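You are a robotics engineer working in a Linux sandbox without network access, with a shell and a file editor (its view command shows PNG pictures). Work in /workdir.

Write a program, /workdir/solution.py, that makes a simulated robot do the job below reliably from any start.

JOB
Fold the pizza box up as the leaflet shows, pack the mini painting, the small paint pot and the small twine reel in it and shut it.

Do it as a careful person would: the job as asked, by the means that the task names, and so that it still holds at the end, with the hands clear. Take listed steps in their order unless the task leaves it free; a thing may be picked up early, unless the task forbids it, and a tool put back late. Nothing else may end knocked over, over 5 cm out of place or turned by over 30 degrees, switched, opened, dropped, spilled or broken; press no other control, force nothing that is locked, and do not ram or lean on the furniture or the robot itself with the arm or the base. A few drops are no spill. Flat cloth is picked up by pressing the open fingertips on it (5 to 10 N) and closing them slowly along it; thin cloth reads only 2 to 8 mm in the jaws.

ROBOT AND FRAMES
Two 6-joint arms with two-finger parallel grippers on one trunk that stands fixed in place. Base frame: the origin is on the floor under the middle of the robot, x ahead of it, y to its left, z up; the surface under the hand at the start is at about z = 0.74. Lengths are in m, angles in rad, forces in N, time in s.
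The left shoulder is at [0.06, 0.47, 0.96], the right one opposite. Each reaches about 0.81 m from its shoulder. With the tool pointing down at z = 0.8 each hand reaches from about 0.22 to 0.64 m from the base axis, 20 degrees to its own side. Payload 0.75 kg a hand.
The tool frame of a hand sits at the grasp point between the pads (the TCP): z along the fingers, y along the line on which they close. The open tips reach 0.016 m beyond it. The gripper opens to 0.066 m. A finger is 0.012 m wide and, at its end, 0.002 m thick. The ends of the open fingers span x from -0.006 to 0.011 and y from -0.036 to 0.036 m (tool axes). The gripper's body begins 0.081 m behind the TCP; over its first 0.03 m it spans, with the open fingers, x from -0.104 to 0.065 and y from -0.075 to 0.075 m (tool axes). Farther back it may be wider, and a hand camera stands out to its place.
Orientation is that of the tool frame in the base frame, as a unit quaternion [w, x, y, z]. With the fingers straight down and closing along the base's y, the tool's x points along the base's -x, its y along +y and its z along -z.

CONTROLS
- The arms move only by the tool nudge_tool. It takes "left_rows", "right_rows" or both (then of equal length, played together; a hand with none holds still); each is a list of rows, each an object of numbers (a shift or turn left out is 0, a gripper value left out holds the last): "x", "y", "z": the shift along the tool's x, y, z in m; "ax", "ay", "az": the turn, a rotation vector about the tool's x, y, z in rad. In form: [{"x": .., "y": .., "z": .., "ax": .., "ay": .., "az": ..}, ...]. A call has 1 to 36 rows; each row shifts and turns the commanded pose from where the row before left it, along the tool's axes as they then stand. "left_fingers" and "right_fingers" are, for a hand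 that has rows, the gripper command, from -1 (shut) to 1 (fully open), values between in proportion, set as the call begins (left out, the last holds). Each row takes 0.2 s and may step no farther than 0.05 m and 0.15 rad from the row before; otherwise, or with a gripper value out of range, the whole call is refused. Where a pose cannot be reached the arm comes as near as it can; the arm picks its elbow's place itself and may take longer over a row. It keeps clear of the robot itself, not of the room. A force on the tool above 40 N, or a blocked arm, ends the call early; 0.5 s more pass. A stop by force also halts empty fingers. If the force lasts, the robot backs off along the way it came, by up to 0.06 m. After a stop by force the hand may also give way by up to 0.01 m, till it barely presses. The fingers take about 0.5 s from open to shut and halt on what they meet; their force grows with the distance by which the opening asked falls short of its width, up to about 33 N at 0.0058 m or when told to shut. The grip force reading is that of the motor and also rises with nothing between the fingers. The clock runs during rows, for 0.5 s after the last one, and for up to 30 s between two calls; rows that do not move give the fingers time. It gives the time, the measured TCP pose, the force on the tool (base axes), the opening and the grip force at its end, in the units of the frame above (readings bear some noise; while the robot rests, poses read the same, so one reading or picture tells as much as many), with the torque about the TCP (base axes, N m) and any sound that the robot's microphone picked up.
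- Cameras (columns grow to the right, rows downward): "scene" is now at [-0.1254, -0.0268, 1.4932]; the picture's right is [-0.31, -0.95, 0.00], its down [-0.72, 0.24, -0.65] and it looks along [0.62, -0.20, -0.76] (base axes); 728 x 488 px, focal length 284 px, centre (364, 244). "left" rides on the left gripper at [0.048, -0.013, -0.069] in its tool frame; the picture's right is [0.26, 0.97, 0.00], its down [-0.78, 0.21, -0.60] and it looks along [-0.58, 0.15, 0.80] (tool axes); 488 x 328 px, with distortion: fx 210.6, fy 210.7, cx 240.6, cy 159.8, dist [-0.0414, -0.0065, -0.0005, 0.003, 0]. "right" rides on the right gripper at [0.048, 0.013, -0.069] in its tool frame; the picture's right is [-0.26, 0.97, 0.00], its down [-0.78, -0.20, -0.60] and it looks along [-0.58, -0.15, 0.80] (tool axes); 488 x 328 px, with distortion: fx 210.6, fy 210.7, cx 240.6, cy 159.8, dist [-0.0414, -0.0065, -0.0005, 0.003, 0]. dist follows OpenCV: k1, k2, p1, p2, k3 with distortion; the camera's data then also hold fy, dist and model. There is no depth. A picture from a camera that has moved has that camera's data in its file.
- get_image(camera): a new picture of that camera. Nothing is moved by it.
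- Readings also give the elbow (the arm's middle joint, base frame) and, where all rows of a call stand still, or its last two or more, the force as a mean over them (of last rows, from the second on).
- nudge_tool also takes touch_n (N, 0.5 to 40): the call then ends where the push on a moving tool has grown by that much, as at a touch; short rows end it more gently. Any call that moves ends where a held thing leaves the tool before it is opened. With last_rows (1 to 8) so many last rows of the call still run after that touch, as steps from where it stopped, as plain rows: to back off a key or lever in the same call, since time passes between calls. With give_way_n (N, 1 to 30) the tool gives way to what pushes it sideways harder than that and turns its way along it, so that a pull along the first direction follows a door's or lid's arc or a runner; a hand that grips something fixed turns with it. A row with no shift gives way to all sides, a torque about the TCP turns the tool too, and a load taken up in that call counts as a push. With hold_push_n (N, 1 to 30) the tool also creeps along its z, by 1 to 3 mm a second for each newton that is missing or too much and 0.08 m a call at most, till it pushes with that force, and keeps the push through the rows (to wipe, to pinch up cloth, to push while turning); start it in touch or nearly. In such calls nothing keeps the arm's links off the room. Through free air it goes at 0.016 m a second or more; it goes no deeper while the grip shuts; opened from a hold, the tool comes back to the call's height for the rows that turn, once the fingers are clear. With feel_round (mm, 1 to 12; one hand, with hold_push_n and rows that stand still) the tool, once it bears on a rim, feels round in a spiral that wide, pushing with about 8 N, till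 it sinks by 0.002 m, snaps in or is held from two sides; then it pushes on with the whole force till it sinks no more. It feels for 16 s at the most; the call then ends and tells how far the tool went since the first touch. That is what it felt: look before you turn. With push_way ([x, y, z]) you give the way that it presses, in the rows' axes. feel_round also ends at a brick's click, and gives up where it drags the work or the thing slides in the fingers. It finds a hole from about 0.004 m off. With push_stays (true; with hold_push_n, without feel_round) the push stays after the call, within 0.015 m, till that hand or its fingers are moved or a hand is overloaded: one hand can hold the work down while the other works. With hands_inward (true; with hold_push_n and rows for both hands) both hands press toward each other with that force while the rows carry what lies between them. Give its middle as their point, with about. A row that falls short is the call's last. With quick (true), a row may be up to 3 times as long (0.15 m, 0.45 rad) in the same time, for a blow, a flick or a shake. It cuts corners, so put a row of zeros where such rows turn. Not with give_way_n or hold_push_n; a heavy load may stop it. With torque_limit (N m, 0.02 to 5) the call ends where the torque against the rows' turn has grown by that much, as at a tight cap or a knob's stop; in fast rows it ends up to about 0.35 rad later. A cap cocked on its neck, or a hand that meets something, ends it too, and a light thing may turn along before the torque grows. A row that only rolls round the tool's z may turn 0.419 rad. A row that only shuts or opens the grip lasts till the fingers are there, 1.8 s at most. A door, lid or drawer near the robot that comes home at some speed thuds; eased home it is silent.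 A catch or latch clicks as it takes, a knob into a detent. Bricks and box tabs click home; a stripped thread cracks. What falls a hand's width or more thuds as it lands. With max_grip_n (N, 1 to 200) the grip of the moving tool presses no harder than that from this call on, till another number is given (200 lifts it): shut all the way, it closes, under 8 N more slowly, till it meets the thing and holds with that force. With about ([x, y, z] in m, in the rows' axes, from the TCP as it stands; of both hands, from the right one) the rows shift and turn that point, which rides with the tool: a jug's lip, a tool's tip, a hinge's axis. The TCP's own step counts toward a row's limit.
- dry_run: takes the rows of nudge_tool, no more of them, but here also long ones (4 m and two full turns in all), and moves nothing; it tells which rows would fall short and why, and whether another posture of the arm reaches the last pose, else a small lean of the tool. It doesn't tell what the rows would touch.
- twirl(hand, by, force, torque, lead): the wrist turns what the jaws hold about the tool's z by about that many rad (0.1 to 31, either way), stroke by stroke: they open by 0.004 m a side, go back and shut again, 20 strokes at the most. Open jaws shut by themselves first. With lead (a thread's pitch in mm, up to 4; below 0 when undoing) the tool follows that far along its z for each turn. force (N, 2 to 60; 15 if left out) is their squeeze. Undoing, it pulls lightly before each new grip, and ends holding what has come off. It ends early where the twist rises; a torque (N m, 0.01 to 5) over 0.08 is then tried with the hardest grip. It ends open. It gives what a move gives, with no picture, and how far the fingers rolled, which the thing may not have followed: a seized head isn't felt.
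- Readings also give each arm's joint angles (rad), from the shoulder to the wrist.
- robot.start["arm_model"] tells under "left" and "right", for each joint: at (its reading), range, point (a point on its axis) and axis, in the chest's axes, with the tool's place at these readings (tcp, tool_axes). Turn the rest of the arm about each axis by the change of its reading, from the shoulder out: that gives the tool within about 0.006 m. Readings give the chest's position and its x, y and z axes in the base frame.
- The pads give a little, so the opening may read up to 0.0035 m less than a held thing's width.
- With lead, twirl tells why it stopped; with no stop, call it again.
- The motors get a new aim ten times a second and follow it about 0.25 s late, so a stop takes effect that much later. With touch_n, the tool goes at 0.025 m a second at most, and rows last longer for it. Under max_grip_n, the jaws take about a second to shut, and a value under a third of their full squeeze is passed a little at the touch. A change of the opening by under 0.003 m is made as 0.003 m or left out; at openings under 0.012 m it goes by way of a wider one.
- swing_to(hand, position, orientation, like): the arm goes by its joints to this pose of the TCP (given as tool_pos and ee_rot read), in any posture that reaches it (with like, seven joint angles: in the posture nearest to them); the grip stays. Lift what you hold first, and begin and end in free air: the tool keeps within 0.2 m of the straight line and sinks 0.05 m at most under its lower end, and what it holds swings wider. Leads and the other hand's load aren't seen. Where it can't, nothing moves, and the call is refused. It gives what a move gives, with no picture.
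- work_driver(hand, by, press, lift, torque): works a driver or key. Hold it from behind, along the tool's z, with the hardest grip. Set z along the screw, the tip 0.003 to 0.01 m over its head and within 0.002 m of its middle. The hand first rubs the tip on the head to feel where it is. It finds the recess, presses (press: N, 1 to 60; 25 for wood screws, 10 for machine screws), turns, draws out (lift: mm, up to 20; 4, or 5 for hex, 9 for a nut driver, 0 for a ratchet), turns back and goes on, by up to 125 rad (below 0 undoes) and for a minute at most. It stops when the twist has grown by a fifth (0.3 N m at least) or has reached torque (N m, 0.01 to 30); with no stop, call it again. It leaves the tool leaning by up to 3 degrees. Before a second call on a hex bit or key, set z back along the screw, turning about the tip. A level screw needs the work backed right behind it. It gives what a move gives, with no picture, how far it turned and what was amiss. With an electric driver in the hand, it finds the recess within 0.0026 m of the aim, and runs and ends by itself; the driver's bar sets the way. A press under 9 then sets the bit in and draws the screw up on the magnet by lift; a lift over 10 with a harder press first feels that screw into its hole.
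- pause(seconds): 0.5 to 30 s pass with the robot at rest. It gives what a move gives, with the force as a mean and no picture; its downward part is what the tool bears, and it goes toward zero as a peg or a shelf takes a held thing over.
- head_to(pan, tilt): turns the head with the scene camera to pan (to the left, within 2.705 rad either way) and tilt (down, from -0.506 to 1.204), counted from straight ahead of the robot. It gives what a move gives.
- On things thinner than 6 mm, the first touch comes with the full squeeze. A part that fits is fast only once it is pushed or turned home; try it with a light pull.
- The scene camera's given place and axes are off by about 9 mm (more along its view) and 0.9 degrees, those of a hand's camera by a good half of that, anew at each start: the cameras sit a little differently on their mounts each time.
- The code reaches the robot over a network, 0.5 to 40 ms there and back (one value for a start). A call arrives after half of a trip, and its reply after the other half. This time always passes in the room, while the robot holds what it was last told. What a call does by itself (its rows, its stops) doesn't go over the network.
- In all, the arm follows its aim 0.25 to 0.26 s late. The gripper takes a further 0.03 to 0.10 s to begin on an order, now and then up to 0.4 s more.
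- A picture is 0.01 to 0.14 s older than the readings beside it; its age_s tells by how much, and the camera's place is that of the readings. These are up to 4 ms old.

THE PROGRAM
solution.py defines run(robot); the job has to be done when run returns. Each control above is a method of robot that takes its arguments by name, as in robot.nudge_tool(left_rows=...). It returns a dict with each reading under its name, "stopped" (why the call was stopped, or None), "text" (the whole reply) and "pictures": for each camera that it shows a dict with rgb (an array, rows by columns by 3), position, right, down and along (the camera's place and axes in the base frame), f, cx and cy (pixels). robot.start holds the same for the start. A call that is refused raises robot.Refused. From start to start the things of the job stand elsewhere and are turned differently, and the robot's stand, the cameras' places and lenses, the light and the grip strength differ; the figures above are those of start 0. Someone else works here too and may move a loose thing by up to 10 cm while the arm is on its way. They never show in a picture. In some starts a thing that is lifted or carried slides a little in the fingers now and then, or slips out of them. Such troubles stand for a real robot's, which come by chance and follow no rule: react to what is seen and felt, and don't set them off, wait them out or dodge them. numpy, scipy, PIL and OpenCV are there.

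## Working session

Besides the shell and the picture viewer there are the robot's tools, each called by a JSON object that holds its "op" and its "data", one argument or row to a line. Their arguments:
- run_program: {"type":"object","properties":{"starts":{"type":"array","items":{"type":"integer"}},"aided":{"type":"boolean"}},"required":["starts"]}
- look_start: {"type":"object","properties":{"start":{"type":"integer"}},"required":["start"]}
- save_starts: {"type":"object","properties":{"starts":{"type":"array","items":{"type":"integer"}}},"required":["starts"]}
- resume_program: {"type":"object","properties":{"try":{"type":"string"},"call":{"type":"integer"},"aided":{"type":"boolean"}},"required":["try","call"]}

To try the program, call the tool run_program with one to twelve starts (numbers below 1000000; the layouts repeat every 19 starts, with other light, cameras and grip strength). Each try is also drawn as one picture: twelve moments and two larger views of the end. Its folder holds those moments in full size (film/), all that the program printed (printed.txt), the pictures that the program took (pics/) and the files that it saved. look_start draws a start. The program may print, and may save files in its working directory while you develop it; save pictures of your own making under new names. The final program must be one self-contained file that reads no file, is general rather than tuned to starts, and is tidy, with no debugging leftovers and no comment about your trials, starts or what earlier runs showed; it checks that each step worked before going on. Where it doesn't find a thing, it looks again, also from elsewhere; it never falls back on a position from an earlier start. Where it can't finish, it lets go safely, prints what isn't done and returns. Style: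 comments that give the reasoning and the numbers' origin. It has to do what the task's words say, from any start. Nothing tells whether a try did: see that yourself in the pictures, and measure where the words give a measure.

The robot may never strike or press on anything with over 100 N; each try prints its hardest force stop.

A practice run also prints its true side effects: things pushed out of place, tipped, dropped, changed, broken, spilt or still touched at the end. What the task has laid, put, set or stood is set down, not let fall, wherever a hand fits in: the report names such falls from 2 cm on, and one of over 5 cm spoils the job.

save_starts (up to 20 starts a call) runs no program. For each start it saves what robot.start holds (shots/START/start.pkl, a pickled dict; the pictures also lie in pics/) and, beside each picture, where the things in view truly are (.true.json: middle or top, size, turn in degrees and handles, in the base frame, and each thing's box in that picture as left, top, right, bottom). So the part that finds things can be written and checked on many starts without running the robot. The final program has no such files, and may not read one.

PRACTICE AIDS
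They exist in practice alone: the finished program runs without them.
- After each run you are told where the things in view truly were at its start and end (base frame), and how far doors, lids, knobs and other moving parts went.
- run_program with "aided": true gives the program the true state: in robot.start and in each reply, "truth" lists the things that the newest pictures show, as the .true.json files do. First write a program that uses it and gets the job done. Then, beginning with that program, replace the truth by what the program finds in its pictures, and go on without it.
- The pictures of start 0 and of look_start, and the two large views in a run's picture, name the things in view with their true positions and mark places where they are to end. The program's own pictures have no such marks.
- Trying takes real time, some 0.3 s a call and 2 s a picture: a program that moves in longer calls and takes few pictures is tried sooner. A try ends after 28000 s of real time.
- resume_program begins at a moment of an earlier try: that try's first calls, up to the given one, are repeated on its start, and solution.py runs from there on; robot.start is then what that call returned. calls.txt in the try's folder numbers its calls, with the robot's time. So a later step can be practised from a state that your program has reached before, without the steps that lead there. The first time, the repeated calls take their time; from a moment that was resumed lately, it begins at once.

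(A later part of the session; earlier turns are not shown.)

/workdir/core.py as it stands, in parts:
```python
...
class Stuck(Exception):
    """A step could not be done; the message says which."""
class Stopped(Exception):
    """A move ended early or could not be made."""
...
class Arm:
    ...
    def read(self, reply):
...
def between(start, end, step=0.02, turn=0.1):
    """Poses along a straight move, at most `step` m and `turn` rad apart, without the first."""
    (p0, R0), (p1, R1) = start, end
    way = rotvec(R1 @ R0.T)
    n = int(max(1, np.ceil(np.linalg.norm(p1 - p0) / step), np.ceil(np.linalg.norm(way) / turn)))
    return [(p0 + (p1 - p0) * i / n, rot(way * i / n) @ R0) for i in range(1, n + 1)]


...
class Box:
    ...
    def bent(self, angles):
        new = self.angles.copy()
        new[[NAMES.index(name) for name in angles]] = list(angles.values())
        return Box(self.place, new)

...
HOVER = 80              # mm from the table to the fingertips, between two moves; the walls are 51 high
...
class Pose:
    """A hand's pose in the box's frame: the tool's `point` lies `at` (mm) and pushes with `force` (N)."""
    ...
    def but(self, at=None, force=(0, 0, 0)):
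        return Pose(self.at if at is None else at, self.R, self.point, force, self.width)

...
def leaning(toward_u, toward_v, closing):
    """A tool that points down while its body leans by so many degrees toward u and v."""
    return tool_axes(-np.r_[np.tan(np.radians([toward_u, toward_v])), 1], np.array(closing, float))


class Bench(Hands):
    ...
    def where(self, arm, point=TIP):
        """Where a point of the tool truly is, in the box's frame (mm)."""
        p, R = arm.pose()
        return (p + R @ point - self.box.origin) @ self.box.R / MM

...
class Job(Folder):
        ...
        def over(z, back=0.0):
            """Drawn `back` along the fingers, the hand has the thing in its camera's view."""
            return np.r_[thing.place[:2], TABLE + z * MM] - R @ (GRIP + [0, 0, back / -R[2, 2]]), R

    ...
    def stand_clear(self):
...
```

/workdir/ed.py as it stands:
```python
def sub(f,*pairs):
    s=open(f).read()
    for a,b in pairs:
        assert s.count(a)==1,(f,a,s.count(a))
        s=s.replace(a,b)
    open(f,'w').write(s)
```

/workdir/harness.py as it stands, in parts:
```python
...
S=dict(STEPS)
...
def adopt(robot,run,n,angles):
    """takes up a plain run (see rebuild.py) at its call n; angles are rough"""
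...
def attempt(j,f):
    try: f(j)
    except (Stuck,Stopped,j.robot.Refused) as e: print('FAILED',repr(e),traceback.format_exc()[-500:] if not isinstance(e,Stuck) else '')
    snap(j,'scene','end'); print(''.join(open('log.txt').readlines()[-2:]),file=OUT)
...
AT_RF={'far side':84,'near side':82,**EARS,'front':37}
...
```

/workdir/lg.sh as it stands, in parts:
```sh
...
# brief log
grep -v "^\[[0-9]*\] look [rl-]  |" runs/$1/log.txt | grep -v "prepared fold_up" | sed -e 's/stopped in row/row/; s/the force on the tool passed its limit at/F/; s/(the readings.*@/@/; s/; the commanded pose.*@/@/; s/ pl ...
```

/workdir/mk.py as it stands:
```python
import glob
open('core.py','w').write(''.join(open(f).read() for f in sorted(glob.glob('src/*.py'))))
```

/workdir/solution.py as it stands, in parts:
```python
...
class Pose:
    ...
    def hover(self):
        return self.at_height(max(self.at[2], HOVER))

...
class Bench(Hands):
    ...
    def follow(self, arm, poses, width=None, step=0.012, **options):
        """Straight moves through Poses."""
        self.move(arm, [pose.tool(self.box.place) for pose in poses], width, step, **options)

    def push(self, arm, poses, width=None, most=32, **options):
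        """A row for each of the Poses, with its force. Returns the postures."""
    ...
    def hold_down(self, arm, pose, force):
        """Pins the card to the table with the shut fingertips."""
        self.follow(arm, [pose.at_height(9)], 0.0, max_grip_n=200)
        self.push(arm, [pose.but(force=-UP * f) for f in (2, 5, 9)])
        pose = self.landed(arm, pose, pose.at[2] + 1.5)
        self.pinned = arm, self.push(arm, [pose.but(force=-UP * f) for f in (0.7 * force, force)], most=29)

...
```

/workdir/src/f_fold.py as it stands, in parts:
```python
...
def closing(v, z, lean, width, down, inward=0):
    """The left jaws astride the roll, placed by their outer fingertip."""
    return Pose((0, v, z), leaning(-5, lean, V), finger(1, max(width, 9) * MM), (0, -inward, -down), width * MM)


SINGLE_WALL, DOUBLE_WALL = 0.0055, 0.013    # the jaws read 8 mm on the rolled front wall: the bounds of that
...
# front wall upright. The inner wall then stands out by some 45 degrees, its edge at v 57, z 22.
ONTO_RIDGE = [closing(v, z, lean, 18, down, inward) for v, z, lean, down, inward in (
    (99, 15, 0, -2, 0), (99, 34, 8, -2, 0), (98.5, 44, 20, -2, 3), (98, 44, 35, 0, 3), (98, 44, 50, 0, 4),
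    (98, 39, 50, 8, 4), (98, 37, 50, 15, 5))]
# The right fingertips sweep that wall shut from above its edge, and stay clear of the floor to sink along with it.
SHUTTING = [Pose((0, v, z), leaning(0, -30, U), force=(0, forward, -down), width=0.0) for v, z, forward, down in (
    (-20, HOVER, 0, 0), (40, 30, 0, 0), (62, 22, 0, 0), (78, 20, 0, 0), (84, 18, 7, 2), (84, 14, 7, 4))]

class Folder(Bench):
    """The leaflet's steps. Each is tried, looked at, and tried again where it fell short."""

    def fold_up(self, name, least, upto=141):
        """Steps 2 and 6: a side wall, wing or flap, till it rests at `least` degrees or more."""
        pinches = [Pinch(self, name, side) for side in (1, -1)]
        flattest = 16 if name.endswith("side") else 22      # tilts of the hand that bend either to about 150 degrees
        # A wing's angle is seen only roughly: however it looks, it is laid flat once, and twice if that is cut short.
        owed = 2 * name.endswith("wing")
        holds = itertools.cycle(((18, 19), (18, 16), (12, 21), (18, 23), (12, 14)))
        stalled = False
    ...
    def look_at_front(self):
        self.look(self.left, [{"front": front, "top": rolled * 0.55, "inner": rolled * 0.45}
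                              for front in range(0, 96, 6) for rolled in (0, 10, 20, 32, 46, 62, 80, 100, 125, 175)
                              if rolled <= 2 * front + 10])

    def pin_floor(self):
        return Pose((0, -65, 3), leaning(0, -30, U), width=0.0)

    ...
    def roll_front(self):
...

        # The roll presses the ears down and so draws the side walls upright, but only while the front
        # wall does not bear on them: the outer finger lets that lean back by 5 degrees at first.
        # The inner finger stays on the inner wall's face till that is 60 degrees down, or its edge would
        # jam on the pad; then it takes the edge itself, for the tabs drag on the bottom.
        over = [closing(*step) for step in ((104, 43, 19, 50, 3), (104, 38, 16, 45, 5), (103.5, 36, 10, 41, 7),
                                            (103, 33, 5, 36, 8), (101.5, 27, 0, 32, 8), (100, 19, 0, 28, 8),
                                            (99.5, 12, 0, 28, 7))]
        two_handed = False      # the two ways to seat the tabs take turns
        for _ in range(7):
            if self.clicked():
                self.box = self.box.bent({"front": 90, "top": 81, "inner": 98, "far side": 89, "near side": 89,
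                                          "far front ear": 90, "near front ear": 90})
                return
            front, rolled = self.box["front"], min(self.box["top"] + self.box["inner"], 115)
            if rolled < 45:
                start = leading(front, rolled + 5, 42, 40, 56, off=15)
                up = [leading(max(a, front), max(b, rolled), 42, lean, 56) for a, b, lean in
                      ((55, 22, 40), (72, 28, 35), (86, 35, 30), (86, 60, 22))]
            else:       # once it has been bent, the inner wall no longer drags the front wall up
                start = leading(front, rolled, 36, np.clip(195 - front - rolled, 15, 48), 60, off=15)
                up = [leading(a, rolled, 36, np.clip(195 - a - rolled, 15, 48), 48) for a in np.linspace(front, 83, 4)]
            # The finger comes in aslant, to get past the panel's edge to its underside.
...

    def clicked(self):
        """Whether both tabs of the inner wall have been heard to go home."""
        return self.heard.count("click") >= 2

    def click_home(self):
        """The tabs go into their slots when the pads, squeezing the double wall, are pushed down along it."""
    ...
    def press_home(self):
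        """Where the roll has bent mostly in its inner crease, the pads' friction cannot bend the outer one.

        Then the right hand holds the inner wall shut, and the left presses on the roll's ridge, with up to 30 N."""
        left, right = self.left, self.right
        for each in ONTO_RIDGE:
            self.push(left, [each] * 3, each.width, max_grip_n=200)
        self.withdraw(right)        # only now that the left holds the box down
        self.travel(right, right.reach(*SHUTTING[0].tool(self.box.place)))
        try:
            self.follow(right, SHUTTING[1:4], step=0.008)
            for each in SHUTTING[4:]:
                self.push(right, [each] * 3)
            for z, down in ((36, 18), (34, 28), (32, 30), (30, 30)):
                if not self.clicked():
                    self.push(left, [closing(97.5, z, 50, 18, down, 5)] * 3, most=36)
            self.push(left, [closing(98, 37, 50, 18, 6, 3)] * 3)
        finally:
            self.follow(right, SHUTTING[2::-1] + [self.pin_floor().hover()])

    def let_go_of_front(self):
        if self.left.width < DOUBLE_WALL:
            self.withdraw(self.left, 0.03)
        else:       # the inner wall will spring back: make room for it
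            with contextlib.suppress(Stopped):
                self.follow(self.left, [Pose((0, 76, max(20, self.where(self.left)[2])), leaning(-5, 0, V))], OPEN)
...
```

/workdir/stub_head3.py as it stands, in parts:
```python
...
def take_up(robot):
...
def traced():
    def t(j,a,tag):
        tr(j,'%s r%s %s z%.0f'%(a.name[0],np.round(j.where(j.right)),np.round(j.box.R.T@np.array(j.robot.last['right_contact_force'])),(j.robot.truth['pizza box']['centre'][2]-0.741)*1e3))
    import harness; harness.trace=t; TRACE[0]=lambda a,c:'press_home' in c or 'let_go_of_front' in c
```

```bash
cd /workdir && cp old/core_152.py solution.py; tail -n +15 $(ls runs/*_start1168/log.txt | tail -1) | cut -c1-150
```

```text
   resync r [-1. -2. -1.]
[539] r r[ -2. -18.  80.] [-4. -5.  2.] z0 [96. 35.] [83. 50.] w19 [ 6. 15.] g8 F 90.7 T 49.1 I 84.0 S 85.9 85.4
[541] r r[ 0. 70. 16.] [ -8. -15.   5.] z0 [97. 34.] [84. 48.] w19 [ 8. 16.] g8 F 89.5 T 51.7 I 103.9 S 86.3 86.2
[543] r r[ 7. 78. 18.] [ -5. -18.   6.] z0 [97. 34.] [85. 48.] w19 [ 8. 16.] g7 F 89.4 T 56.8 I 111.2 S 87.2 87.2
[545] r r[-4. 84. 13.] [ -2. -12.   3.] z2 [98. 33.] [85. 48.] w19 [ 4. 14.] g8 F 90.5 T 61.3 I 118.2 S 88.0 88.0
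[547] l r[-4. 85. 12.] [ -3. -11.   3.] z4 [97. 32.] [84. 47.] w20 [ 7. 19.] g11 F 90.5 T 61.2 I 118.3 S 88.0 88.0
[549] l r[-4. 85. 12.] [ -2. -11.   3.] z3 [98. 30.] [84. 45.] w20 [ 3. 27.] g16 F 90.0 T 68.5 I 111.5 S 88.3 88.3
[551] l r[-3. 85. 12.] [ -2. -10.   3.] z4 [98. 30.] [85. 45.] w21 [ 5. 28.] g15 F 90.0 T 70.4 I 109.7 S 88.3 88.3
[553] l r[-3. 85. 12.] [ -2. -10.   2.] z5 [98. 29.] [85. 45.] w21 [ 6. 31.] g17 F 89.8 T 73.8 I 106.4 S 88.5 88.5
[555] l r[-10.  89.  12.] [-2. -7.  3.] z5 [103.  30.] [91. 45.] w19 [-2. -4.] g8 F 89.6 T 79.0 I 101.4 S 88.7 88.7
[557] r r[  0. -66.  80.] [ 4.  4. -4.] z12 [101.  30.] [89. 45.] w19 [-4. -4.] g9 F 89.6 T 77.9 I 101.0 S 88.7 88.7
[559] l r[ -0. -67.  80.] [ 5.  4. -4.] z12 [108.  36.] [42. 36.] w66 [10.  2.] g0 F 89.6 T 76.2 I 102.7 S 88.6 88.6
[561] l r[ -0. -67.  81.] [ 4.  4. -4.] z1 [109. 106.] [ 43. 105.] w66 [-2. -5.] g0 F 89.6 T 76.2 I 102.7 S 88.6 88.6
[563] r r[  1. -66.  90.] [-0.  1. -5.] z1 [108. 106.] [ 42. 106.] w66 [-3. -4.] g0 F 89.6 T 76.2 I 102.7 S 88.6 88.6
clicked False
[564] end fS=89 nS=89 fBE=92 nBE=92 F=90 T=76 I=103 [ 332. -105.   -6.]
```

```bash
cd /workdir && python3 - <<'EOF'
from ed import sub
sub('src/f_fold.py',
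('''            self.push(left, [closing(98, 37, 50, 18, 6, 3)] * 3)
        finally:
            self.follow(right, SHUTTING[2::-1] + [self.pin_floor().hover()])
''','''        finally:
            self.follow(right, SHUTTING[2::-1] + [self.pin_floor().hover()])
        self.hold_down(right, self.pin_floor(), 20)
        for each in ONTO_RIDGE[:1:-1] + [closing(99, 28, 8, 18, 0)]:
            self.push(left, [each] * 2)
        if not self.clicked():      # the tabs have at least entered their slots by now
            self.click_home()
'''))
EOF
python3 mk.py; cp stub_click8.py solution.py
```

```text
(no output)
```

{"op": "resume_program", "data": {
  "try": "154_start1168",
  "call": 514,
  "aided": true
}}

```text
start 1168: the program ran to its end; ended at 746 s after 68 calls; force stops 0; side effects: none; picture: runs/166_start1168/film.png
truly, at the start (base frame, m): pizza box middle [0.257, -0.064, 0.741], turned -174.0 degrees; mini painting middle [0.389, 0.245, 0.752], turned 104.0 degrees; pizza box inside top [0.257, -0.066, 0.743], turned -174.0 degrees; small paint pot middle [0.477, 0.267, 0.754], turned 104.0 degrees; small twine reel middle [0.552, 0.286, 0.754], turned 104.0 degrees; pizza box left side middle [0.372, -0.052, 0.741], turned to 0.0 degrees (shut 90.0, open 0.0); pizza box left front ear middle [0.358, 0.07, 0.741], turned to -0.0 degrees (shut 90.0, open 0.0); pizza box front wall middle [0.244, 0.056, 0.741], turned to -0.0 degrees (shut 90.0, open 0.0); pizza box wall top middle [0.241, 0.083, 0.741], turned to -0.0 degrees (shut 90.0, open 0.0); pizza box left back ear middle [0.385, -0.171, 0.741], turned to 0.0 degrees (shut 90.0, open 0.0); pizza box inner wall middle [0.238, 0.11, 0.741], turned to 0.0 degrees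 (shut 90.0, open 0.0); pizza box back wall middle [0.27, -0.184, 0.741], turned to -0.0 degrees (shut 90.0, open 0.0); kit tray middle [0.467, 0.264, 0.745], turned 104.0 degrees; box leaflet middle [0.621, -0.154, 0.873], turned -95.0 degrees; pizza box left lid wing middle [0.389, -0.291, 0.741], turned to 0.0 degrees (shut 90.0, open 0.0); yellow t-shirt middle [0.465, 0.505, 0.762], its own corners (two of the hem, then the upper outer ends) [[0.515, 0.529, 0.743], [0.461, 0.499, 0.742], [0.432, 0.567, 0.741], [0.509, 0.39, 0.741]], the middle of its top edge [0.419, 0.47, 0.742], 22% lying open
truly, at the end (base frame, m): pizza box middle [0.333, -0.105, 0.742], turned 176.0 degrees; mini painting middle [0.389, 0.245, 0.752], turned 104.0 degrees; pizza box inside top [0.333, -0.107, 0.743], turned 176.0 degrees; small paint pot middle [0.477, 0.267, 0.754], turned 104.0 degrees; small twine reel middle [0.552, 0.286, 0.754], turned 104.0 degrees; pizza box wall top middle [0.341, -0.012, 0.79], turned to 77.9 degrees (shut 90.0, open 0.0); pizza box left back ear middle [0.391, -0.202, 0.766], turned to 92.4 degrees (shut 90.0, open 0.0); pizza box inner wall middle [0.34, -0.016, 0.767], turned to 101.0 degrees (shut 90.0, open 0.0); pizza box front wall middle [0.341, -0.009, 0.766], turned to 89.5 degrees (shut 90.0, open 0.0); pizza box right back ear middle [0.262, -0.192, 0.766], turned to 91.6 degrees (shut 90.0, open 0.0); pizza box back wall middle [0.324, -0.226, 0.741], turned to -0.0 degrees (shut 90.0, open 0.0); pizza box right front ear middle [0.278, -0.007, 0.766], turned to 89.6 degrees (shut 90.0, open 0.0); pizza box left side middle [0.425, -0.112, 0.766], turned to 88.7 degrees (shut 90.0, open 0.0); pizza box right side middle [0.242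, -0.098, 0.766], turned to 88.7 degrees (shut 90.0, open 0.0); pizza box lid middle [0.315, -0.341, 0.741], turned to 0.0 degrees (shut 90.0, open 0.0); pizza box left lid wing middle [0.421, -0.352, 0.742], turned to 0.1 degrees (shut 90.0, open 0.0)
truly, parts that move: pizza box left side turns from 90 (shut) to 0 (open) degrees: 0 at the start, 0 to 88.8 on the way, 88.7 at the end; pizza box left front ear turns from 90 (shut) to 0 (open) degrees: -0 at the start, -0 to -0 on the way, -0 at the end; pizza box front wall turns from 90 (shut) to 0 (open) degrees: -0 at the start, -0 to 90.7 on the way, 89.5 at the end; pizza box wall top turns from 90 (shut) to 0 (open) degrees: -0 at the start, -0 to 80.5 on the way, 77.9 at the end; pizza box left back ear turns from 90 (shut) to 0 (open) degrees: 0 at the start, 0 to 92.4 on the way, 92.4 at the end; pizza box inner wall turns from 90 (shut) to 0 (open) degrees: 0 at the start, 0 to 121.1 on the way, 101 at the end; pizza box back wall turns from 90 (shut) to 0 (open) degrees: -0 at the start, -2.2 to 0.5 on the way, -0 at the end; pizza box left lid wing turns from 90 (shut) to 0 (open) degrees: 0 at the start, 0 to 0.1 on the way, 0.1 at the end
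clicked True
[582] end fS=89 nS=89 fBE=92 nBE=92 F=90 T=78 I=101 [ 333. -105.   -4.]
```

```bash
cd /workdir && cp old/core_152.py solution.py; tail -n +19 $(ls runs/*_start1168/log.txt | tail -1) | sed 's/r\[[^z]*z/z/' | cut -c1-120; grep -n "" runs/153_start1168/calls.txt | sed -n '525,545p' | tr '\n' ';'
```

```text
[545] r z2 [98. 32.] [85. 47.] w20 [ 8. 15.] g8 F 90.4 T 61.6 I 117.9 S 88.0 88.0
[547] l z4 [98. 32.] [85. 47.] w20 [ 8. 20.] g10 F 90.5 T 61.6 I 118.0 S 88.0 88.0
[549] l z3 [98. 29.] [84. 45.] w21 [ 7. 30.] g17 F 89.9 T 71.2 I 108.9 S 88.4 88.4
[551] l z3 [98. 29.] [85. 45.] w21 [ 6. 29.] g17 F 89.7 T 76.3 I 104.0 S 88.6 88.6
   [552] heard: click, click @ press_home:1807
[553] l z4 [98. 29.] [85. 45.] w20 [ 8. 31.] g16 F 89.6 T 80.3 I 100.1 S 88.7 88.7
[555] r z5 [98. 29.] [84. 45.] w21 [ 6. 31.] g17 F 89.6 T 80.3 I 99.5 S 88.8 88.8
[557] r z4 [98. 29.] [84. 44.] w21 [ 2. 28.] g17 F 89.5 T 80.5 I 98.6 S 88.8 88.8
[559] r z4 [97. 28.] [83. 44.] w22 [ 2. 27.] g20 F 89.5 T 80.5 I 98.5 S 88.7 88.7
[561] r z0 [97. 28.] [83. 44.] w22 [ 1. 28.] g20 F 89.5 T 80.5 I 98.5 S 88.7 88.7
[563] l z0 [98. 28.] [84. 44.] w22 [-10.  -2.] g19 F 89.5 T 80.5 I 98.5 S 88.7 88.7
[565] l z0 [99. 28.] [85. 44.] w22 [-6. -3.] g19 F 89.5 T 80.5 I 98.5 S 88.7 88.7
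[567] l z0 [99. 29.] [85. 45.] w22 [ -8. -12.] g19 F 89.5 T 80.5 I 98.5 S 88.7 88.7
   [568] STOPPED stopped in row 3 (left hand): the held thing left the tool; the commanded pose is now the measured one 
[571] l z0 [99. 34.] [85. 44.] w18 [ 5. -7.] g3 F 90.5 T 79.7 I 99.3 S 88.7 88.7
[573] l z0 [99. 41.] [82. 47.] w18 [14.  4.] g3 F 90.5 T 79.2 I 99.8 S 88.7 88.7
[575] l z0 [100.  30.] [83. 32.] w17 [9. 3.] g1 F 89.6 T 78.0 I 101.0 S 88.7 88.7
[577] l z0 [108.  29.] [42. 29.] w66 [9. 1.] g0 F 89.5 T 78.0 I 101.0 S 88.7 88.7
[579] l z0 [109. 103.] [ 43. 103.] w66 [-2. -4.] g0 F 89.5 T 78.0 I 101.0 S 88.7 88.7
[581] r z0 [109. 104.] [ 43. 104.] w66 [-2. -3.] g0 F 89.5 T 77.9 I 101.0 S 88.7 88.7
clicked True
[582] end fS=89 nS=89 fBE=92 nBE=92 F=90 T=78 I=101 [ 333. -105.   -4.]
525:525 746.2 s nudge_tool;526:526 747.8 s nudge_tool;527:527 748.9 s nudge_tool;528:528 750.0 s nudge_tool;529:529 751.1 s nudge_tool;530:530 752.0 s nudge_tool;531:531 754.0 s nudge_tool;532:532 756.1 s nudge_tool;533:533 756.1 s get_image;534:534 756.1 s get_image;535:535 757.7 s swing_to;536:536 758.6 s nudge_tool;537:537 758.6 s get_image;538:538 758.6 s get_image;539:539 759.8 s nudge_tool;540:540 760.5 s swing_to;541:541 764.7 s nudge_tool;542:542 764.7 s get_image;543:543 764.8 s get_image;544:544 765.9 s nudge_tool;545:545 767.6 s nudge_tool;
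```

```bash
cd /workdir && python3 - <<'EOF'
from ed import sub
sub('src/f_fold.py',
('''        for each in ONTO_RIDGE[:1:-1] + [closing(99, 28, 8, 18, 0)]:
            self.push(left, [each] * 2)
''','''        for each in (closing(99, 30, 35, 23, 5), closing(99, 28, 18, 20, 0), closing(99, 26, 5, 17, 0)):
            self.push(left, [each] * 2, each.width)
'''))
EOF
python3 mk.py; cat > solution.py <<'EOF'
import sys; sys.path.insert(0,'/workdir')
from harness import *
def run(robot):
    j=adopt(robot,'153_start1168',532,{**AT_RF,'front':52,'top':35,'inner':72})
    def f(j):
        for n in ('roll','fw','nw','flap','back','pack','lid'): S[n](j); print('DONE',n,j.time)
        j.stand_clear()
    attempt(j,f)
EOF
```

```text
(no output)
```

{"op": "resume_program", "data": {
  "try": "153_start1168",
  "call": 532,
  "aided": true
}}

```text
start 1168: the program ran to its end; ended at 1178 s after 341 calls; force stops 3, the hardest at 40 N; side effects: none; picture: runs/167_start1168/film.png
truly, at the start (base frame, m): pizza box middle [0.257, -0.064, 0.741], turned -174.0 degrees; mini painting middle [0.389, 0.245, 0.752], turned 104.0 degrees; pizza box inside top [0.257, -0.066, 0.743], turned -174.0 degrees; small paint pot middle [0.477, 0.267, 0.754], turned 104.0 degrees; small twine reel middle [0.552, 0.286, 0.754], turned 104.0 degrees; pizza box left side middle [0.372, -0.052, 0.741], turned to 0.0 degrees (shut 90.0, open 0.0); pizza box left front ear middle [0.358, 0.07, 0.741], turned to -0.0 degrees (shut 90.0, open 0.0); pizza box front wall middle [0.244, 0.056, 0.741], turned to -0.0 degrees (shut 90.0, open 0.0); pizza box wall top middle [0.241, 0.083, 0.741], turned to -0.0 degrees (shut 90.0, open 0.0); pizza box left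 back ear middle [0.385, -0.171, 0.741], turned to 0.0 degrees (shut 90.0, open 0.0); pizza box inner wall middle [0.238, 0.11, 0.741], turned to 0.0 degrees (shut 90.0, open 0.0); pizza box back wall middle [0.27, -0.184, 0.741], turned to -0.0 degrees (shut 90.0, open 0.0); kit tray middle [0.467, 0.264, 0.745], turned 104.0 degrees; box leaflet middle [0.621, -0.154, 0.873], turned -95.0 degrees; pizza box left lid wing middle [0.389, -0.291, 0.741], turned to 0.0 degrees (shut 90.0, open 0.0); yellow t-shirt middle [0.465, 0.505, 0.762], its own corners (two of the hem, then the upper outer ends) [[0.515, 0.529, 0.743], [0.461, 0.499, 0.742], [0.432, 0.567, 0.741], [0.509, 0.39, 0.741]], the middle of its top edge [0.419, 0.47, 0.742], 22% lying open
truly, at the end (base frame, m): pizza box middle [0.398, -0.062, 0.741], turned 172.0 degrees; mini painting middle [0.389, 0.245, 0.752], turned 104.0 degrees; pizza box inside top [0.398, -0.063, 0.743], turned 172.0 degrees; small paint pot middle [0.477, 0.267, 0.754], turned 104.0 degrees; small twine reel middle [0.552, 0.286, 0.754], turned 104.0 degrees; pizza box wall top middle [0.411, 0.031, 0.79], turned to 81.1 degrees (shut 90.0, open 0.0); pizza box left back ear middle [0.45, -0.162, 0.766], turned to 92.1 degrees (shut 90.0, open 0.0); pizza box right back ear middle [0.321, -0.145, 0.766], turned to 91.3 degrees (shut 90.0, open 0.0); pizza box inner wall middle [0.41, 0.027, 0.767], turned to 98.0 degrees (shut 90.0, open 0.0); pizza box front wall middle [0.411, 0.034, 0.766], turned to 89.5 degrees (shut 90.0, open 0.0); pizza box back wall middle [0.382, -0.181, 0.742], turned to 0.0 degrees (shut 90.0, open 0.0); pizza box left side middle [0.489, -0.074, 0.766], turned to 88.8 degrees (shut 90.0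, open 0.0); pizza box right side middle [0.307, -0.049, 0.766], turned to 88.8 degrees (shut 90.0, open 0.0); pizza box lid middle [0.366, -0.296, 0.742], turned to -0.0 degrees (shut 90.0, open 0.0); pizza box left lid wing middle [0.471, -0.313, 0.742], turned to 0.1 degrees (shut 90.0, open 0.0); pizza box right lid wing middle [0.261, -0.285, 0.742], turned to 0.0 degrees (shut 90.0, open 0.0)
truly, parts that move: pizza box left side turns from 90 (shut) to 0 (open) degrees: 0 at the start, 0 to 89.6 on the way, 88.8 at the end; pizza box left front ear turns from 90 (shut) to 0 (open) degrees: -0 at the start, -0 to 91.4 on the way, 88.5 at the end; pizza box front wall turns from 90 (shut) to 0 (open) degrees: -0 at the start, -0 to 91.8 on the way, 89.5 at the end; pizza box wall top turns from 90 (shut) to 0 (open) degrees: -0 at the start, -0 to 81.1 on the way, 81.1 at the end; pizza box left back ear turns from 90 (shut) to 0 (open) degrees: 0 at the start, 0 to 92.4 on the way, 92.1 at the end; pizza box inner wall turns from 90 (shut) to 0 (open) degrees: 0 at the start, 0 to 126.3 on the way, 98 at the end; pizza box back wall turns from 90 (shut) to 0 (open) degrees: -0 at the start, -10.9 to 1.1 on the way, 0 at the end; pizza box left lid wing turns from 90 (shut) to 0 (open) degrees: 0 at the start, 0 to 0.1 on the way, 0.1 at the end
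FAILED Stuck('the inner wall does not click home') 
[873] end fS=89 nS=89 fFE=88 nFE=90 fBE=92 nBE=91 F=90 T=81 I=98 [398. -62.  -8.]
```

```bash
cd /workdir && cp old/core_152.py solution.py; grep -n "DONE\|heard\|STOPPED\|roll_front\|FAILED\|adopted\|look l.* T=" $(ls runs/*_start1168/log.txt | tail -1) | cut -c1-190
```

```text
1:adopted {'far side': 86.0, 'near side': 85.1, 'near front ear': 88.2, 'far back ear': 92.4, 'near back ear': 91.7, 'front': 51.6, 'top': 34.4, 'inner': 72.1, 'back': 0.1, 'lid': -0.1, 'far
3:[537] adopted fS=86 nS=85 nFE=88 fBE=92 nBE=92 F=52 T=34 I=72 [ 341. -108.   -7.]
8:[547] prepared roll_front: 0 rooms [14.4] box 54.1 0.7s
9:   [559] STOPPED stopped in row 2 (left hand): the held thing left the tool; the commanded pose is now the measured one @ roll_front:1762
10:   [603] STOPPED stopped in row 3 (left hand): the force on the tool passed its limit at 40 N (the readings are from after the stop); the commanded pose is now the mea @ roll_front:1768 c
11:[607] look l fBE=97(+4) F=47(-4) T=55(+20)!! I=53(-19)!! | at [ 362. -107.  -10.] err [ 0.2 -0.6  0.4] play 1 share 0.95 1.0s
15:[616] look l F=47(-5) T=54(+19)!! I=54(-18)!! | at [ 362. -107.  -10.] err [ 0.2 -1.3  0.4] play 1 share 0.94 0.3s
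16:[617] prepared roll_front: 0 rooms [11.4] box 64.0 0.7s
17:[631] look l F=46(-6) T=55(+23)!! I=52(-20)!! | at [ 363. -107.  -10.] err [ 0.6 -1.   0.4] play 2 share 0.95 1.0s
21:[640] look l F=46(-5) T=54(+21)!! I=52(-20)!! | at [ 363. -107.  -10.] err [ 0.5 -1.1  0.4] play 1 share 0.92 0.3s
22:[641] prepared roll_front: 0 rooms [11.4] box 63.5 0.7s
23:   [653] STOPPED stopped in row 2 (left hand): the held thing left the tool; the commanded pose is now the measured one @ roll_front:1762
25:   [671] STOPPED stopped in row 3 (left hand): the force on the tool passed its limit at 40 N (the readings are from after the stop); the commanded pose is now the mea @ roll_front:1768 p
26:[677] look l F=47(-5) T=56(+22)!! I=52(-21)!! | at [ 364. -128.  -12.] err [ 1.2 -0.   0.9] play 1 share 0.97 1.0s
34:[698] look l F=47(-5) T=55(+20)!! I=53(-20)!! | at [400. -56.  -4.] err [-0.3  0.4  0.4] play 1 share 0.89 0.3s
35:[699] prepared roll_front: 0 rooms [17.9] box 14.1 1.9s
36:   [711] STOPPED stopped in row 2 (left hand): the held thing left the tool; the commanded pose is now the measured one @ roll_front:1762
37:   [755] STOPPED stopped in row 3 (left hand): the force on the tool passed its limit at 40 N (the readings are from after the stop); the commanded pose is now the mea @ roll_front:1768 c
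38:[759] look l F=48(-4) T=52(+17)!! I=56(-17)!! | at [406. -57.  -7.] err [-0.2  0.1  0.7] play 1 share 0.97 1.1s
42:[768] look l F=48(-4) T=51(+16)!! I=57(-17)!! | at [406. -57.  -7.] err [-0.2 -0.4  0.8] play 1 share 0.92 0.3s
43:[769] prepared roll_front: 0 rooms [16.2] box 18.2 0.7s
44:[782] look l F=45(-6) T=47(+26)!! I=49(-24)!! | at [407. -57.  -7.] err [-0.6  0.1  0.8] play 2 share 0.95 1.0s
48:[791] look l F=47(-5) T=45(+24)!! I=50(-23)!! | at [407. -57.  -7.] err [-0.6  0.1  0.8] play 1 share 0.92 0.3s
49:[792] prepared roll_front: 0 rooms [16.2] box 17.4 0.7s
50:[816] look l F=46(-6) T=52(+26)!! I=51(-23)!! | at [405. -56.  -6.] err [-0.9 -0.1  0.3] play 2 share 0.96 1.1s
54:[825] look l F=46(-5) T=50(+23)!! I=51(-23)!! | at [405. -56.  -6.] err [-1.1 -0.1  0.3] play 1 share 0.91 0.3s
55:[826] prepared roll_front: 0 rooms [16.7] box 16.9 0.8s
56:   [838] STOPPED stopped in row 2 (left hand): the held thing left the tool; the commanded pose is now the measured one @ roll_front:1762
57:   [846] STOPPED stopped in row 4 (left hand): the held thing left the tool; the commanded pose is now the measured one @ roll_front:1768 press_home:1798
59:   [861] heard: click, click @ roll_front:1768 press_home:1809
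60:   [866] STOPPED stopped in row 3 (left hand): the held thing left the tool; the commanded pose is now the measured one @ roll_front:1768 press_home:1812
61:FAILED Stuck('the inner wall does not click home') 
```

```bash
cd /workdir && sed -n '24,25p;58,60p' runs/167_start1168/log.txt | sed 's/the commanded pose.*@/@/' | cut -c1-220; sed -n 1738,1818p core.py | grep -n "" | sed -n '12,36p;56,81p' | cut -c1-135
```

```text
   resync r [ 1. -2. -2.]
   [671] STOPPED stopped in row 3 (left hand): the force on the tool passed its limit at 40 N (the readings are from after the stop); @ roll_front:1768 press_home:1807
   resync r [-1. -1. -2.]
   [861] heard: click, click @ roll_front:1768 press_home:1809
   [866] STOPPED stopped in row 3 (left hand): the held thing left the tool; @ roll_front:1768 press_home:1812
12:            helping = [(self.right, SHUTTING), (arm, ONTO_RIDGE[-1:])] if two_handed else []
13:            self.prepare([[(self.right, [self.pin_floor()]), (arm, extremes)] + helping])
14:            with contextlib.suppress(Stopped):
15:                self.hold_down(self.right, self.pin_floor(), 20)
16:                self.follow(arm, [start], start.width)
17:                self.follow(arm, up, up[0].width, 0.008)
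18:                for each in over[0 if rolled < 70 else 2:]:
19:                    self.push(arm, [each] * 2, each.width, max_grip_n=200)
20:                    # Forced down on an ear that is not in its place, the inner wall would lever the roll open.
21:                    if each.at[2] < 35 and self.where(arm, each.point)[2] > each.at[2] + 8:
22:                        raise Stopped("the inner wall lies on an ear")
23:                for gap in (27, 23, 23):
24:                    for each in (closing(99, 4.5, 0, gap, 8), closing(99, 5, 0, 19, 0), closing(99, 6, 0, 0, -1)):
25:                        self.push(arm, [each] * (2 if each.width else 4), each.width)
26:                    if not DOUBLE_WALL < arm.width < 0.024:
27:                        break
28:                if SINGLE_WALL < arm.width < DOUBLE_WALL:
29:                    seat = self.press_home if two_handed else self.click_home
30:                    two_handed = not two_handed
31:                    seat()
32:            self.let_go_of_front()
33:            if not self.clicked():
34:                self.look_at_front()
35:        raise Stuck("the inner wall does not click home")
36:
56:        """Where the roll has bent mostly in its inner crease, the pads' friction cannot bend the outer one.
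57:
58:        Then the right hand holds the inner wall shut, and the left presses on the roll's ridge, with up to 30 N."""
59:        left, right = self.left, self.right
60:        for each in ONTO_RIDGE:
61:            self.push(left, [each] * 3, each.width, max_grip_n=200)
62:        self.withdraw(right)        # only now that the left holds the box down
63:        self.travel(right, right.reach(*SHUTTING[0].tool(self.box.place)))
64:        try:
65:            self.follow(right, SHUTTING[1:4], step=0.008)
66:            for each in SHUTTING[4:]:
67:                self.push(right, [each] * 3)
68:            for z, down in ((36, 18), (34, 28), (32, 30), (30, 30)):
69:                if not self.clicked():
70:                    self.push(left, [closing(97.5, z, 50, 18, down, 5)] * 3, most=36)
71:        finally:
72:            self.follow(right, SHUTTING[2::-1] + [self.pin_floor().hover()])
73:        self.hold_down(right, self.pin_floor(), 20)
74:        for each in (closing(99, 30, 35, 23, 5), closing(99, 28, 18, 20, 0), closing(99, 26, 5, 17, 0)):
75:            self.push(left, [each] * 2, each.width)
76:        if not self.clicked():      # the tabs have at least entered their slots by now
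77:            self.click_home()
78:
79:    def let_go_of_front(self):
80:        if self.left.width < DOUBLE_WALL:
81:            self.withdraw(self.left, 0.03)
```

```bash
cd /workdir && python3 - <<'EOF'
import re
s=open('src/f_fold.py').read()
a=s.index('        two_handed = False'); b=s.index('            front, rolled = self.box["front"], min(')
s=s[:a]+'''        stiff = False       # whether the wall has been shut once already, without its tabs going home
        for _ in range(7):
            if self.clicked():
                break
'''+s[b:]
s=s.replace('if two_handed else []','if stiff else []')
a=s.index('                for each in over[0 if rolled < 70 else 2:]:'); b=s.index('    def clicked(self):')
s=s[:a]+'''                if stiff:
                    self.press_home()
                elif self.shut_roll(over[0 if rolled < 70 else 2:]):
                    stiff = True
                    self.click_home()
            self.let_go_of_front()
            if not self.clicked():
                self.look_at_front()
        if not self.clicked():
            raise Stuck("the inner wall does not click home")
        self.box = self.box.bent({"front": 90, "top": 81, "inner": 98, "far side": 89, "near side": 89,
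                                  "far front ear": 90, "near front ear": 90})

    def shut_roll(self, over):
        """Takes the inner wall down through the Poses and shuts the jaws. Returns whether both walls lie between."""
        arm = self.left
        for each in over:
            self.push(arm, [each] * 2, each.width, max_grip_n=200)
            # Forced down on an ear that is not in its place, the inner wall would lever the roll open.
            if each.at[2] < 35 and self.where(arm, each.point)[2] > each.at[2] + 8:
                raise Stopped("the inner wall lies on an ear")
        for gap in (27, 23, 23):
            for each in (closing(99, 4.5, 0, gap, 8), closing(99, 5, 0, 19, 0), closing(99, 6, 0, 0, -1)):
                self.push(arm, [each] * (2 if each.width else 4), each.width)
            if not DOUBLE_WALL < arm.width < 0.024:
                break
        return SINGLE_WALL < arm.width < DOUBLE_WALL

'''+s[b:]
s=s.replace('''                if not self.clicked():
                    self.push(left, [closing(97.5, z, 50, 18, down, 5)] * 3, most=36)
''','''                with contextlib.suppress(Stopped):      # so near 40 N, a stop by force is no reason to give up
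                    if not self.clicked():
                        self.push(left, [closing(97.5, z, 50, 18, down, 5)] * 3, most=34)
''')
a=s.index('ONTO_RIDGE = '); b=s.index('# The right fingertips sweep')
s=s[:a]+'''ONTO_RIDGE = [closing(*step) for step in ((103.5, 36, 10, 41, 5), (101, 42, 28, 30, 1, 2), (98, 44, 50, 18, 0, 4),
                                          (98, 39, 50, 18, 8, 4), (98, 37, 50, 18, 15, 5))]
'''+s[b:]
open('src/f_fold.py','w').write(s)
EOF
python3 mk.py; cat > solution.py <<'EOF'
import sys; sys.path.insert(0,'/workdir')
from harness import *
def run(robot):
    j=adopt(robot,'153_start1168',532,{**AT_RF,'front':52,'top':35,'inner':72})
    def f(j):
        for n in ('roll','fw','nw','flap','back','pack','lid'): S[n](j); print('DONE',n,j.time)
        j.stand_clear()
    attempt(j,f)
EOF
cp solution.py stub_click9.py
```

```text
(no output)
```

{"op": "resume_program", "data": {
  "try": "153_start1168",
  "call": 532,
  "aided": true
}}

```text
start 1168: the program ran to its end; ended at 1705 s after 705 calls; force stops 5, the hardest at 41 N; side effects: none; picture: runs/168_start1168/film.png
truly, at the start (base frame, m): pizza box middle [0.257, -0.064, 0.741], turned -174.0 degrees; mini painting middle [0.389, 0.245, 0.752], turned 104.0 degrees; pizza box inside top [0.257, -0.066, 0.743], turned -174.0 degrees; small paint pot middle [0.477, 0.267, 0.754], turned 104.0 degrees; small twine reel middle [0.552, 0.286, 0.754], turned 104.0 degrees; pizza box left side middle [0.372, -0.052, 0.741], turned to 0.0 degrees (shut 90.0, open 0.0); pizza box left front ear middle [0.358, 0.07, 0.741], turned to -0.0 degrees (shut 90.0, open 0.0); pizza box front wall middle [0.244, 0.056, 0.741], turned to -0.0 degrees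 (shut 90.0, open 0.0); pizza box wall top middle [0.241, 0.083, 0.741], turned to -0.0 degrees (shut 90.0, open 0.0); pizza box left back ear middle [0.385, -0.171, 0.741], turned to 0.0 degrees (shut 90.0, open 0.0); pizza box inner wall middle [0.238, 0.11, 0.741], turned to 0.0 degrees (shut 90.0, open 0.0); pizza box back wall middle [0.27, -0.184, 0.741], turned to -0.0 degrees (shut 90.0, open 0.0); kit tray middle [0.467, 0.264, 0.745], turned 104.0 degrees; box leaflet middle [0.621, -0.154, 0.873], turned -95.0 degrees; pizza box left lid wing middle [0.389, -0.291, 0.741], turned to 0.0 degrees (shut 90.0, open 0.0); yellow t-shirt middle [0.465, 0.505, 0.762], its own corners (two of the hem, then the upper outer ends) [[0.515, 0.529, 0.743], [0.461, 0.499, 0.742], [0.432, 0.567, 0.741], [0.509, 0.39, 0.741]], the middle of its top edge [0.419, 0.47, 0.742], 22% lying open
truly, at the end (base frame, m): pizza box middle [0.322, -0.085, 0.741], turned 175.0 degrees; mini painting middle [0.286, -0.114, 0.751], turned 174.0 degrees; pizza box inside top [0.322, -0.086, 0.743], turned 175.0 degrees; small paint pot middle [0.356, -0.113, 0.753], turned 25.0 degrees; small twine reel middle [0.333, -0.044, 0.753], turned 54.0 degrees; yellow t-shirt middle [0.465, 0.505, 0.762], its own corners (two of the hem, then the upper outer ends) [[0.515, 0.529, 0.743], [0.461, 0.499, 0.742], [0.432, 0.567, 0.741], [0.509, 0.39, 0.741]], the middle of its top edge [0.419, 0.47, 0.742], 22% lying open; kit tray middle [0.467, 0.264, 0.745], turned 104.0 degrees
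truly, parts that move: pizza box left side turns from 90 (shut) to 0 (open) degrees: 0 at the start, 0 to 92 on the way, 89.5 at the end; pizza box left front ear turns from 90 (shut) to 0 (open) degrees: -0 at the start, -0 to 89.6 on the way, 89.6 at the end; pizza box front wall turns from 90 (shut) to 0 (open) degrees: -0 at the start, -0 to 90.9 on the way, 89.5 at the end; pizza box wall top turns from 90 (shut) to 0 (open) degrees: -0 at the start, -0 to 81.4 on the way, 80 at the end; pizza box left back ear turns from 90 (shut) to 0 (open) degrees: 0 at the start, 0 to 92.4 on the way, 90.9 at the end; pizza box inner wall turns from 90 (shut) to 0 (open) degrees: 0 at the start, 0 to 121.9 on the way, 99 at the end; pizza box back wall turns from 90 (shut) to 0 (open) degrees: -0 at the start, -4.4 to 90.6 on the way, 88.4 at the end; pizza box left lid wing turns from 90 (shut) to 0 (open) degrees: 0 at the start, 0 to 164.1 on the way, 91.7 at the end
DONE lid 1703.4
[1237] end fS=89 nS=89 fFE=90 nFE=90 fBE=92 nBE=91 F=90 T=80 I=99 B=91 L=69 fW=92 nW=90 P=59 [322. -85.  -5.]
```

```bash
cd /workdir && cp old/core_152.py solution.py; grep -n "DONE\|heard\|STOPPED\|prepared roll_front\|FAILED" $(ls runs/*_start1168/log.txt | tail -1) | sed 's/the commanded pose.*@/@/' | cut -c1-190
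```

```text
8:[547] prepared roll_front: 0 rooms [14.3] box 54.0 0.8s
9:   [559] STOPPED stopped in row 2 (left hand): the held thing left the tool; @ roll_front:1754 shut_roll:1775
15:[618] prepared roll_front: 0 rooms [11.9] box 62.7 0.7s
17:   [638] STOPPED stopped in row 3 (left hand): the force on the tool passed its limit at 40 N (the readings are from after the stop); @ roll_front:1753 press_home:1814
18:   [642] STOPPED stopped in row 2 (left hand): the held thing left the tool; @ roll_front:1753 press_home:1817 hold_down:1270
19:   [651] STOPPED stopped in row 3 (left hand): the force on the tool passed its limit at 40 N (the readings are from after the stop); @ roll_front:1753 press_home:1821 click_home:1794
29:[678] prepared roll_front: 0 rooms [19.6] box 15.7 2.5s
30:   [686] STOPPED stopped in row 4 (left hand): the held thing left the tool; @ roll_front:1753 press_home:1804
32:   [706] STOPPED stopped in row 3 (left hand): the held thing left the tool; @ roll_front:1753 press_home:1819
33:   [709] STOPPED stopped in row 3 (left hand): the held thing left the tool; @ roll_front:1753 press_home:1819
34:   [752] STOPPED stopped in row 3 (left hand): the force on the tool passed its limit at 41 N (the readings are from after the stop); @ roll_front:1753 press_home:1821 click_home:1794
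40:[766] prepared roll_front: 0 rooms [19.8] box 19.8 0.7s
42:   [787] heard: click, click @ roll_front:1753 press_home:1816
43:DONE roll 1103.3
62:DONE fw 1215.5
73:   [931] STOPPED stopped in row 1 (right hand): the held thing left the tool; @ fold_up:1620 leave:1551 step:1482
80:   [971] STOPPED stopped in row 1 (right hand): the force on the tool passed its limit at 40 N (the readings are from after the stop); @ fold_up:1618 flatten:1542 step:1482
84:   [992] STOPPED stopped in row 2 (right hand): the force on the tool passed its limit at 40 N (the readings are from after the stop); @ fold_up:1618 flatten:1542 step:1482
86:DONE nw 1346.2
97:DONE flap 1410.8
114:DONE back 1504.2
148:DONE pack 1617.5
160:DONE lid 1703.4
```

```bash
cd /workdir && python3 - <<'EOF'
s=open('src/f_fold.py').read()
a=s.index('            for each in SHUTTING[4:]:'); b=s.index('        finally:\n            self.follow(right, SHUTTING[2::-1]')
s=s[:a]+'''            # The hands take turns: fingertips that stood still on the wall would hold it up by their friction.
            for z, down, sinking in ((36, 18, 18), (34, 28, 14), (32, 30, 9), (30, 30, 5)):
                with contextlib.suppress(Stopped):      # so near 40 N, a stop by force is no reason to give up
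                    if not self.clicked():
                        self.push(left, [closing(97.5, z, 50, 18, down, 5)] * 3, most=34)
                        self.push(right, [SHUTTING[3].but((84, sinking, 0)[:1] and (0, 84, sinking), (0, 6, -5))] * 3)
'''.replace('(84, sinking, 0)[:1] and ','')+s[b:]
s=s.replace('self.follow(right, SHUTTING[1:4], step=0.008)','self.follow(right, SHUTTING[1:], step=0.008)')
a=s.index('# The right fingertips sweep'); b=s.index('\n\nclass Folder')
s=s[:a]+'''# The right fingertips sweep that wall shut, from above its edge.
SHUTTING = [Pose((0, v, z), leaning(0, -30, U), width=0.0) for v, z in ((-20, HOVER), (40, 30), (62, 22), (80, 22))]
'''+s[b:]
open('src/f_fold.py','w').write(s)
open('solution.py','w').write(open('stub_head3.py').read()+'''
def run(robot):
    j=take_up(robot)
    for e in (closing(99,15,0,18,-2),closing(100,34,8,24,-2)): j.push(j.left,[e]*3,e.width,max_grip_n=200)
    traced()
    def f(j):
        j.click_home=lambda:None
        j.press_home(); j.let_go_of_front(); print('clicked',j.clicked())
    attempt(j,f)
''')
EOF
python3 mk.py; cp solution.py stub_click10.py
```

```text
(no output)
```

{"op": "resume_program", "data": {
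  "try": "154_start1168",
  "call": 514,
  "aided": true
}}

```text
start 1168: the program ran to its end; ended at 746 s after 62 calls; force stops 0; side effects: none; picture: runs/169_start1168/film.png
truly, at the start (base frame, m): pizza box middle [0.257, -0.064, 0.741], turned -174.0 degrees; mini painting middle [0.389, 0.245, 0.752], turned 104.0 degrees; pizza box inside top [0.257, -0.066, 0.743], turned -174.0 degrees; small paint pot middle [0.477, 0.267, 0.754], turned 104.0 degrees; small twine reel middle [0.552, 0.286, 0.754], turned 104.0 degrees; pizza box left side middle [0.372, -0.052, 0.741], turned to 0.0 degrees (shut 90.0, open 0.0); pizza box left front ear middle [0.358, 0.07, 0.741], turned to -0.0 degrees (shut 90.0, open 0.0); pizza box front wall middle [0.244, 0.056, 0.741], turned to -0.0 degrees (shut 90.0, open 0.0); pizza box wall top middle [0.241, 0.083, 0.741], turned to -0.0 degrees (shut 90.0, open 0.0); pizza box left back ear middle [0.385, -0.171, 0.741], turned to 0.0 degrees (shut 90.0, open 0.0); pizza box inner wall middle [0.238, 0.11, 0.741], turned to 0.0 degrees (shut 90.0, open 0.0); pizza box back wall middle [0.27, -0.184, 0.741], turned to -0.0 degrees (shut 90.0, open 0.0); kit tray middle [0.467, 0.264, 0.745], turned 104.0 degrees; box leaflet middle [0.621, -0.154, 0.873], turned -95.0 degrees; pizza box left lid wing middle [0.389, -0.291, 0.741], turned to 0.0 degrees (shut 90.0, open 0.0); yellow t-shirt middle [0.465, 0.505, 0.762], its own corners (two of the hem, then the upper outer ends) [[0.515, 0.529, 0.743], [0.461, 0.499, 0.742], [0.432, 0.567, 0.741], [0.509, 0.39, 0.741]], the middle of its top edge [0.419, 0.47, 0.742], 22% lying open
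truly, at the end (base frame, m): pizza box middle [0.337, -0.106, 0.741], turned 174.0 degrees; mini painting middle [0.389, 0.245, 0.752], turned 104.0 degrees; pizza box inside top [0.337, -0.108, 0.743], turned 174.0 degrees; small paint pot middle [0.477, 0.267, 0.754], turned 104.0 degrees; small twine reel middle [0.552, 0.286, 0.754], turned 104.0 degrees; pizza box wall top middle [0.347, -0.013, 0.79], turned to 80.8 degrees (shut 90.0, open 0.0); pizza box left back ear middle [0.393, -0.204, 0.766], turned to 92.4 degrees (shut 90.0, open 0.0); pizza box inner wall middle [0.346, -0.017, 0.767], turned to 98.2 degrees (shut 90.0, open 0.0); pizza box right back ear middle [0.263, -0.191, 0.766], turned to 91.7 degrees (shut 90.0, open 0.0); pizza box front wall middle [0.347, -0.01, 0.766], turned to 89.5 degrees (shut 90.0, open 0.0); pizza box back wall middle [0.325, -0.226, 0.742], turned to 0.2 degrees (shut 90.0, open 0.0); pizza box left side middle [0.429, -0.115, 0.766], turned to 88.7 degrees (shut 90.0, open 0.0); pizza box right side middle [0.246, -0.097, 0.766], turned to 88.7 degrees (shut 90.0, open 0.0); pizza box lid middle [0.313, -0.341, 0.742], turned to -0.2 degrees (shut 90.0, open 0.0); pizza box left lid wing middle [0.418, -0.355, 0.742], turned to 0.1 degrees (shut 90.0, open 0.0); pizza box right lid wing middle [0.208, -0.333, 0.742], turned to 0.1 degrees (shut 90.0, open 0.0)
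truly, parts that move: pizza box left side turns from 90 (shut) to 0 (open) degrees: 0 at the start, 0 to 88.8 on the way, 88.7 at the end; pizza box left front ear turns from 90 (shut) to 0 (open) degrees: -0 at the start, -0 to -0 on the way, -0 at the end; pizza box front wall turns from 90 (shut) to 0 (open) degrees: -0 at the start, -0 to 90.6 on the way, 89.5 at the end; pizza box wall top turns from 90 (shut) to 0 (open) degrees: -0 at the start, -0 to 80.8 on the way, 80.8 at the end; pizza box left back ear turns from 90 (shut) to 0 (open) degrees: 0 at the start, 0 to 92.4 on the way, 92.4 at the end; pizza box inner wall turns from 90 (shut) to 0 (open) degrees: 0 at the start, 0 to 121.1 on the way, 98.2 at the end; pizza box back wall turns from 90 (shut) to 0 (open) degrees: -0 at the start, -2.2 to 0.5 on the way, 0.2 at the end; pizza box left lid wing turns from 90 (shut) to 0 (open) degrees: 0 at the start, 0 to 0.1 on the way, 0.1 at the end
clicked True
[576] end fS=89 nS=89 fBE=92 nBE=92 F=90 T=81 I=98 [ 337. -106.   -6.]
```

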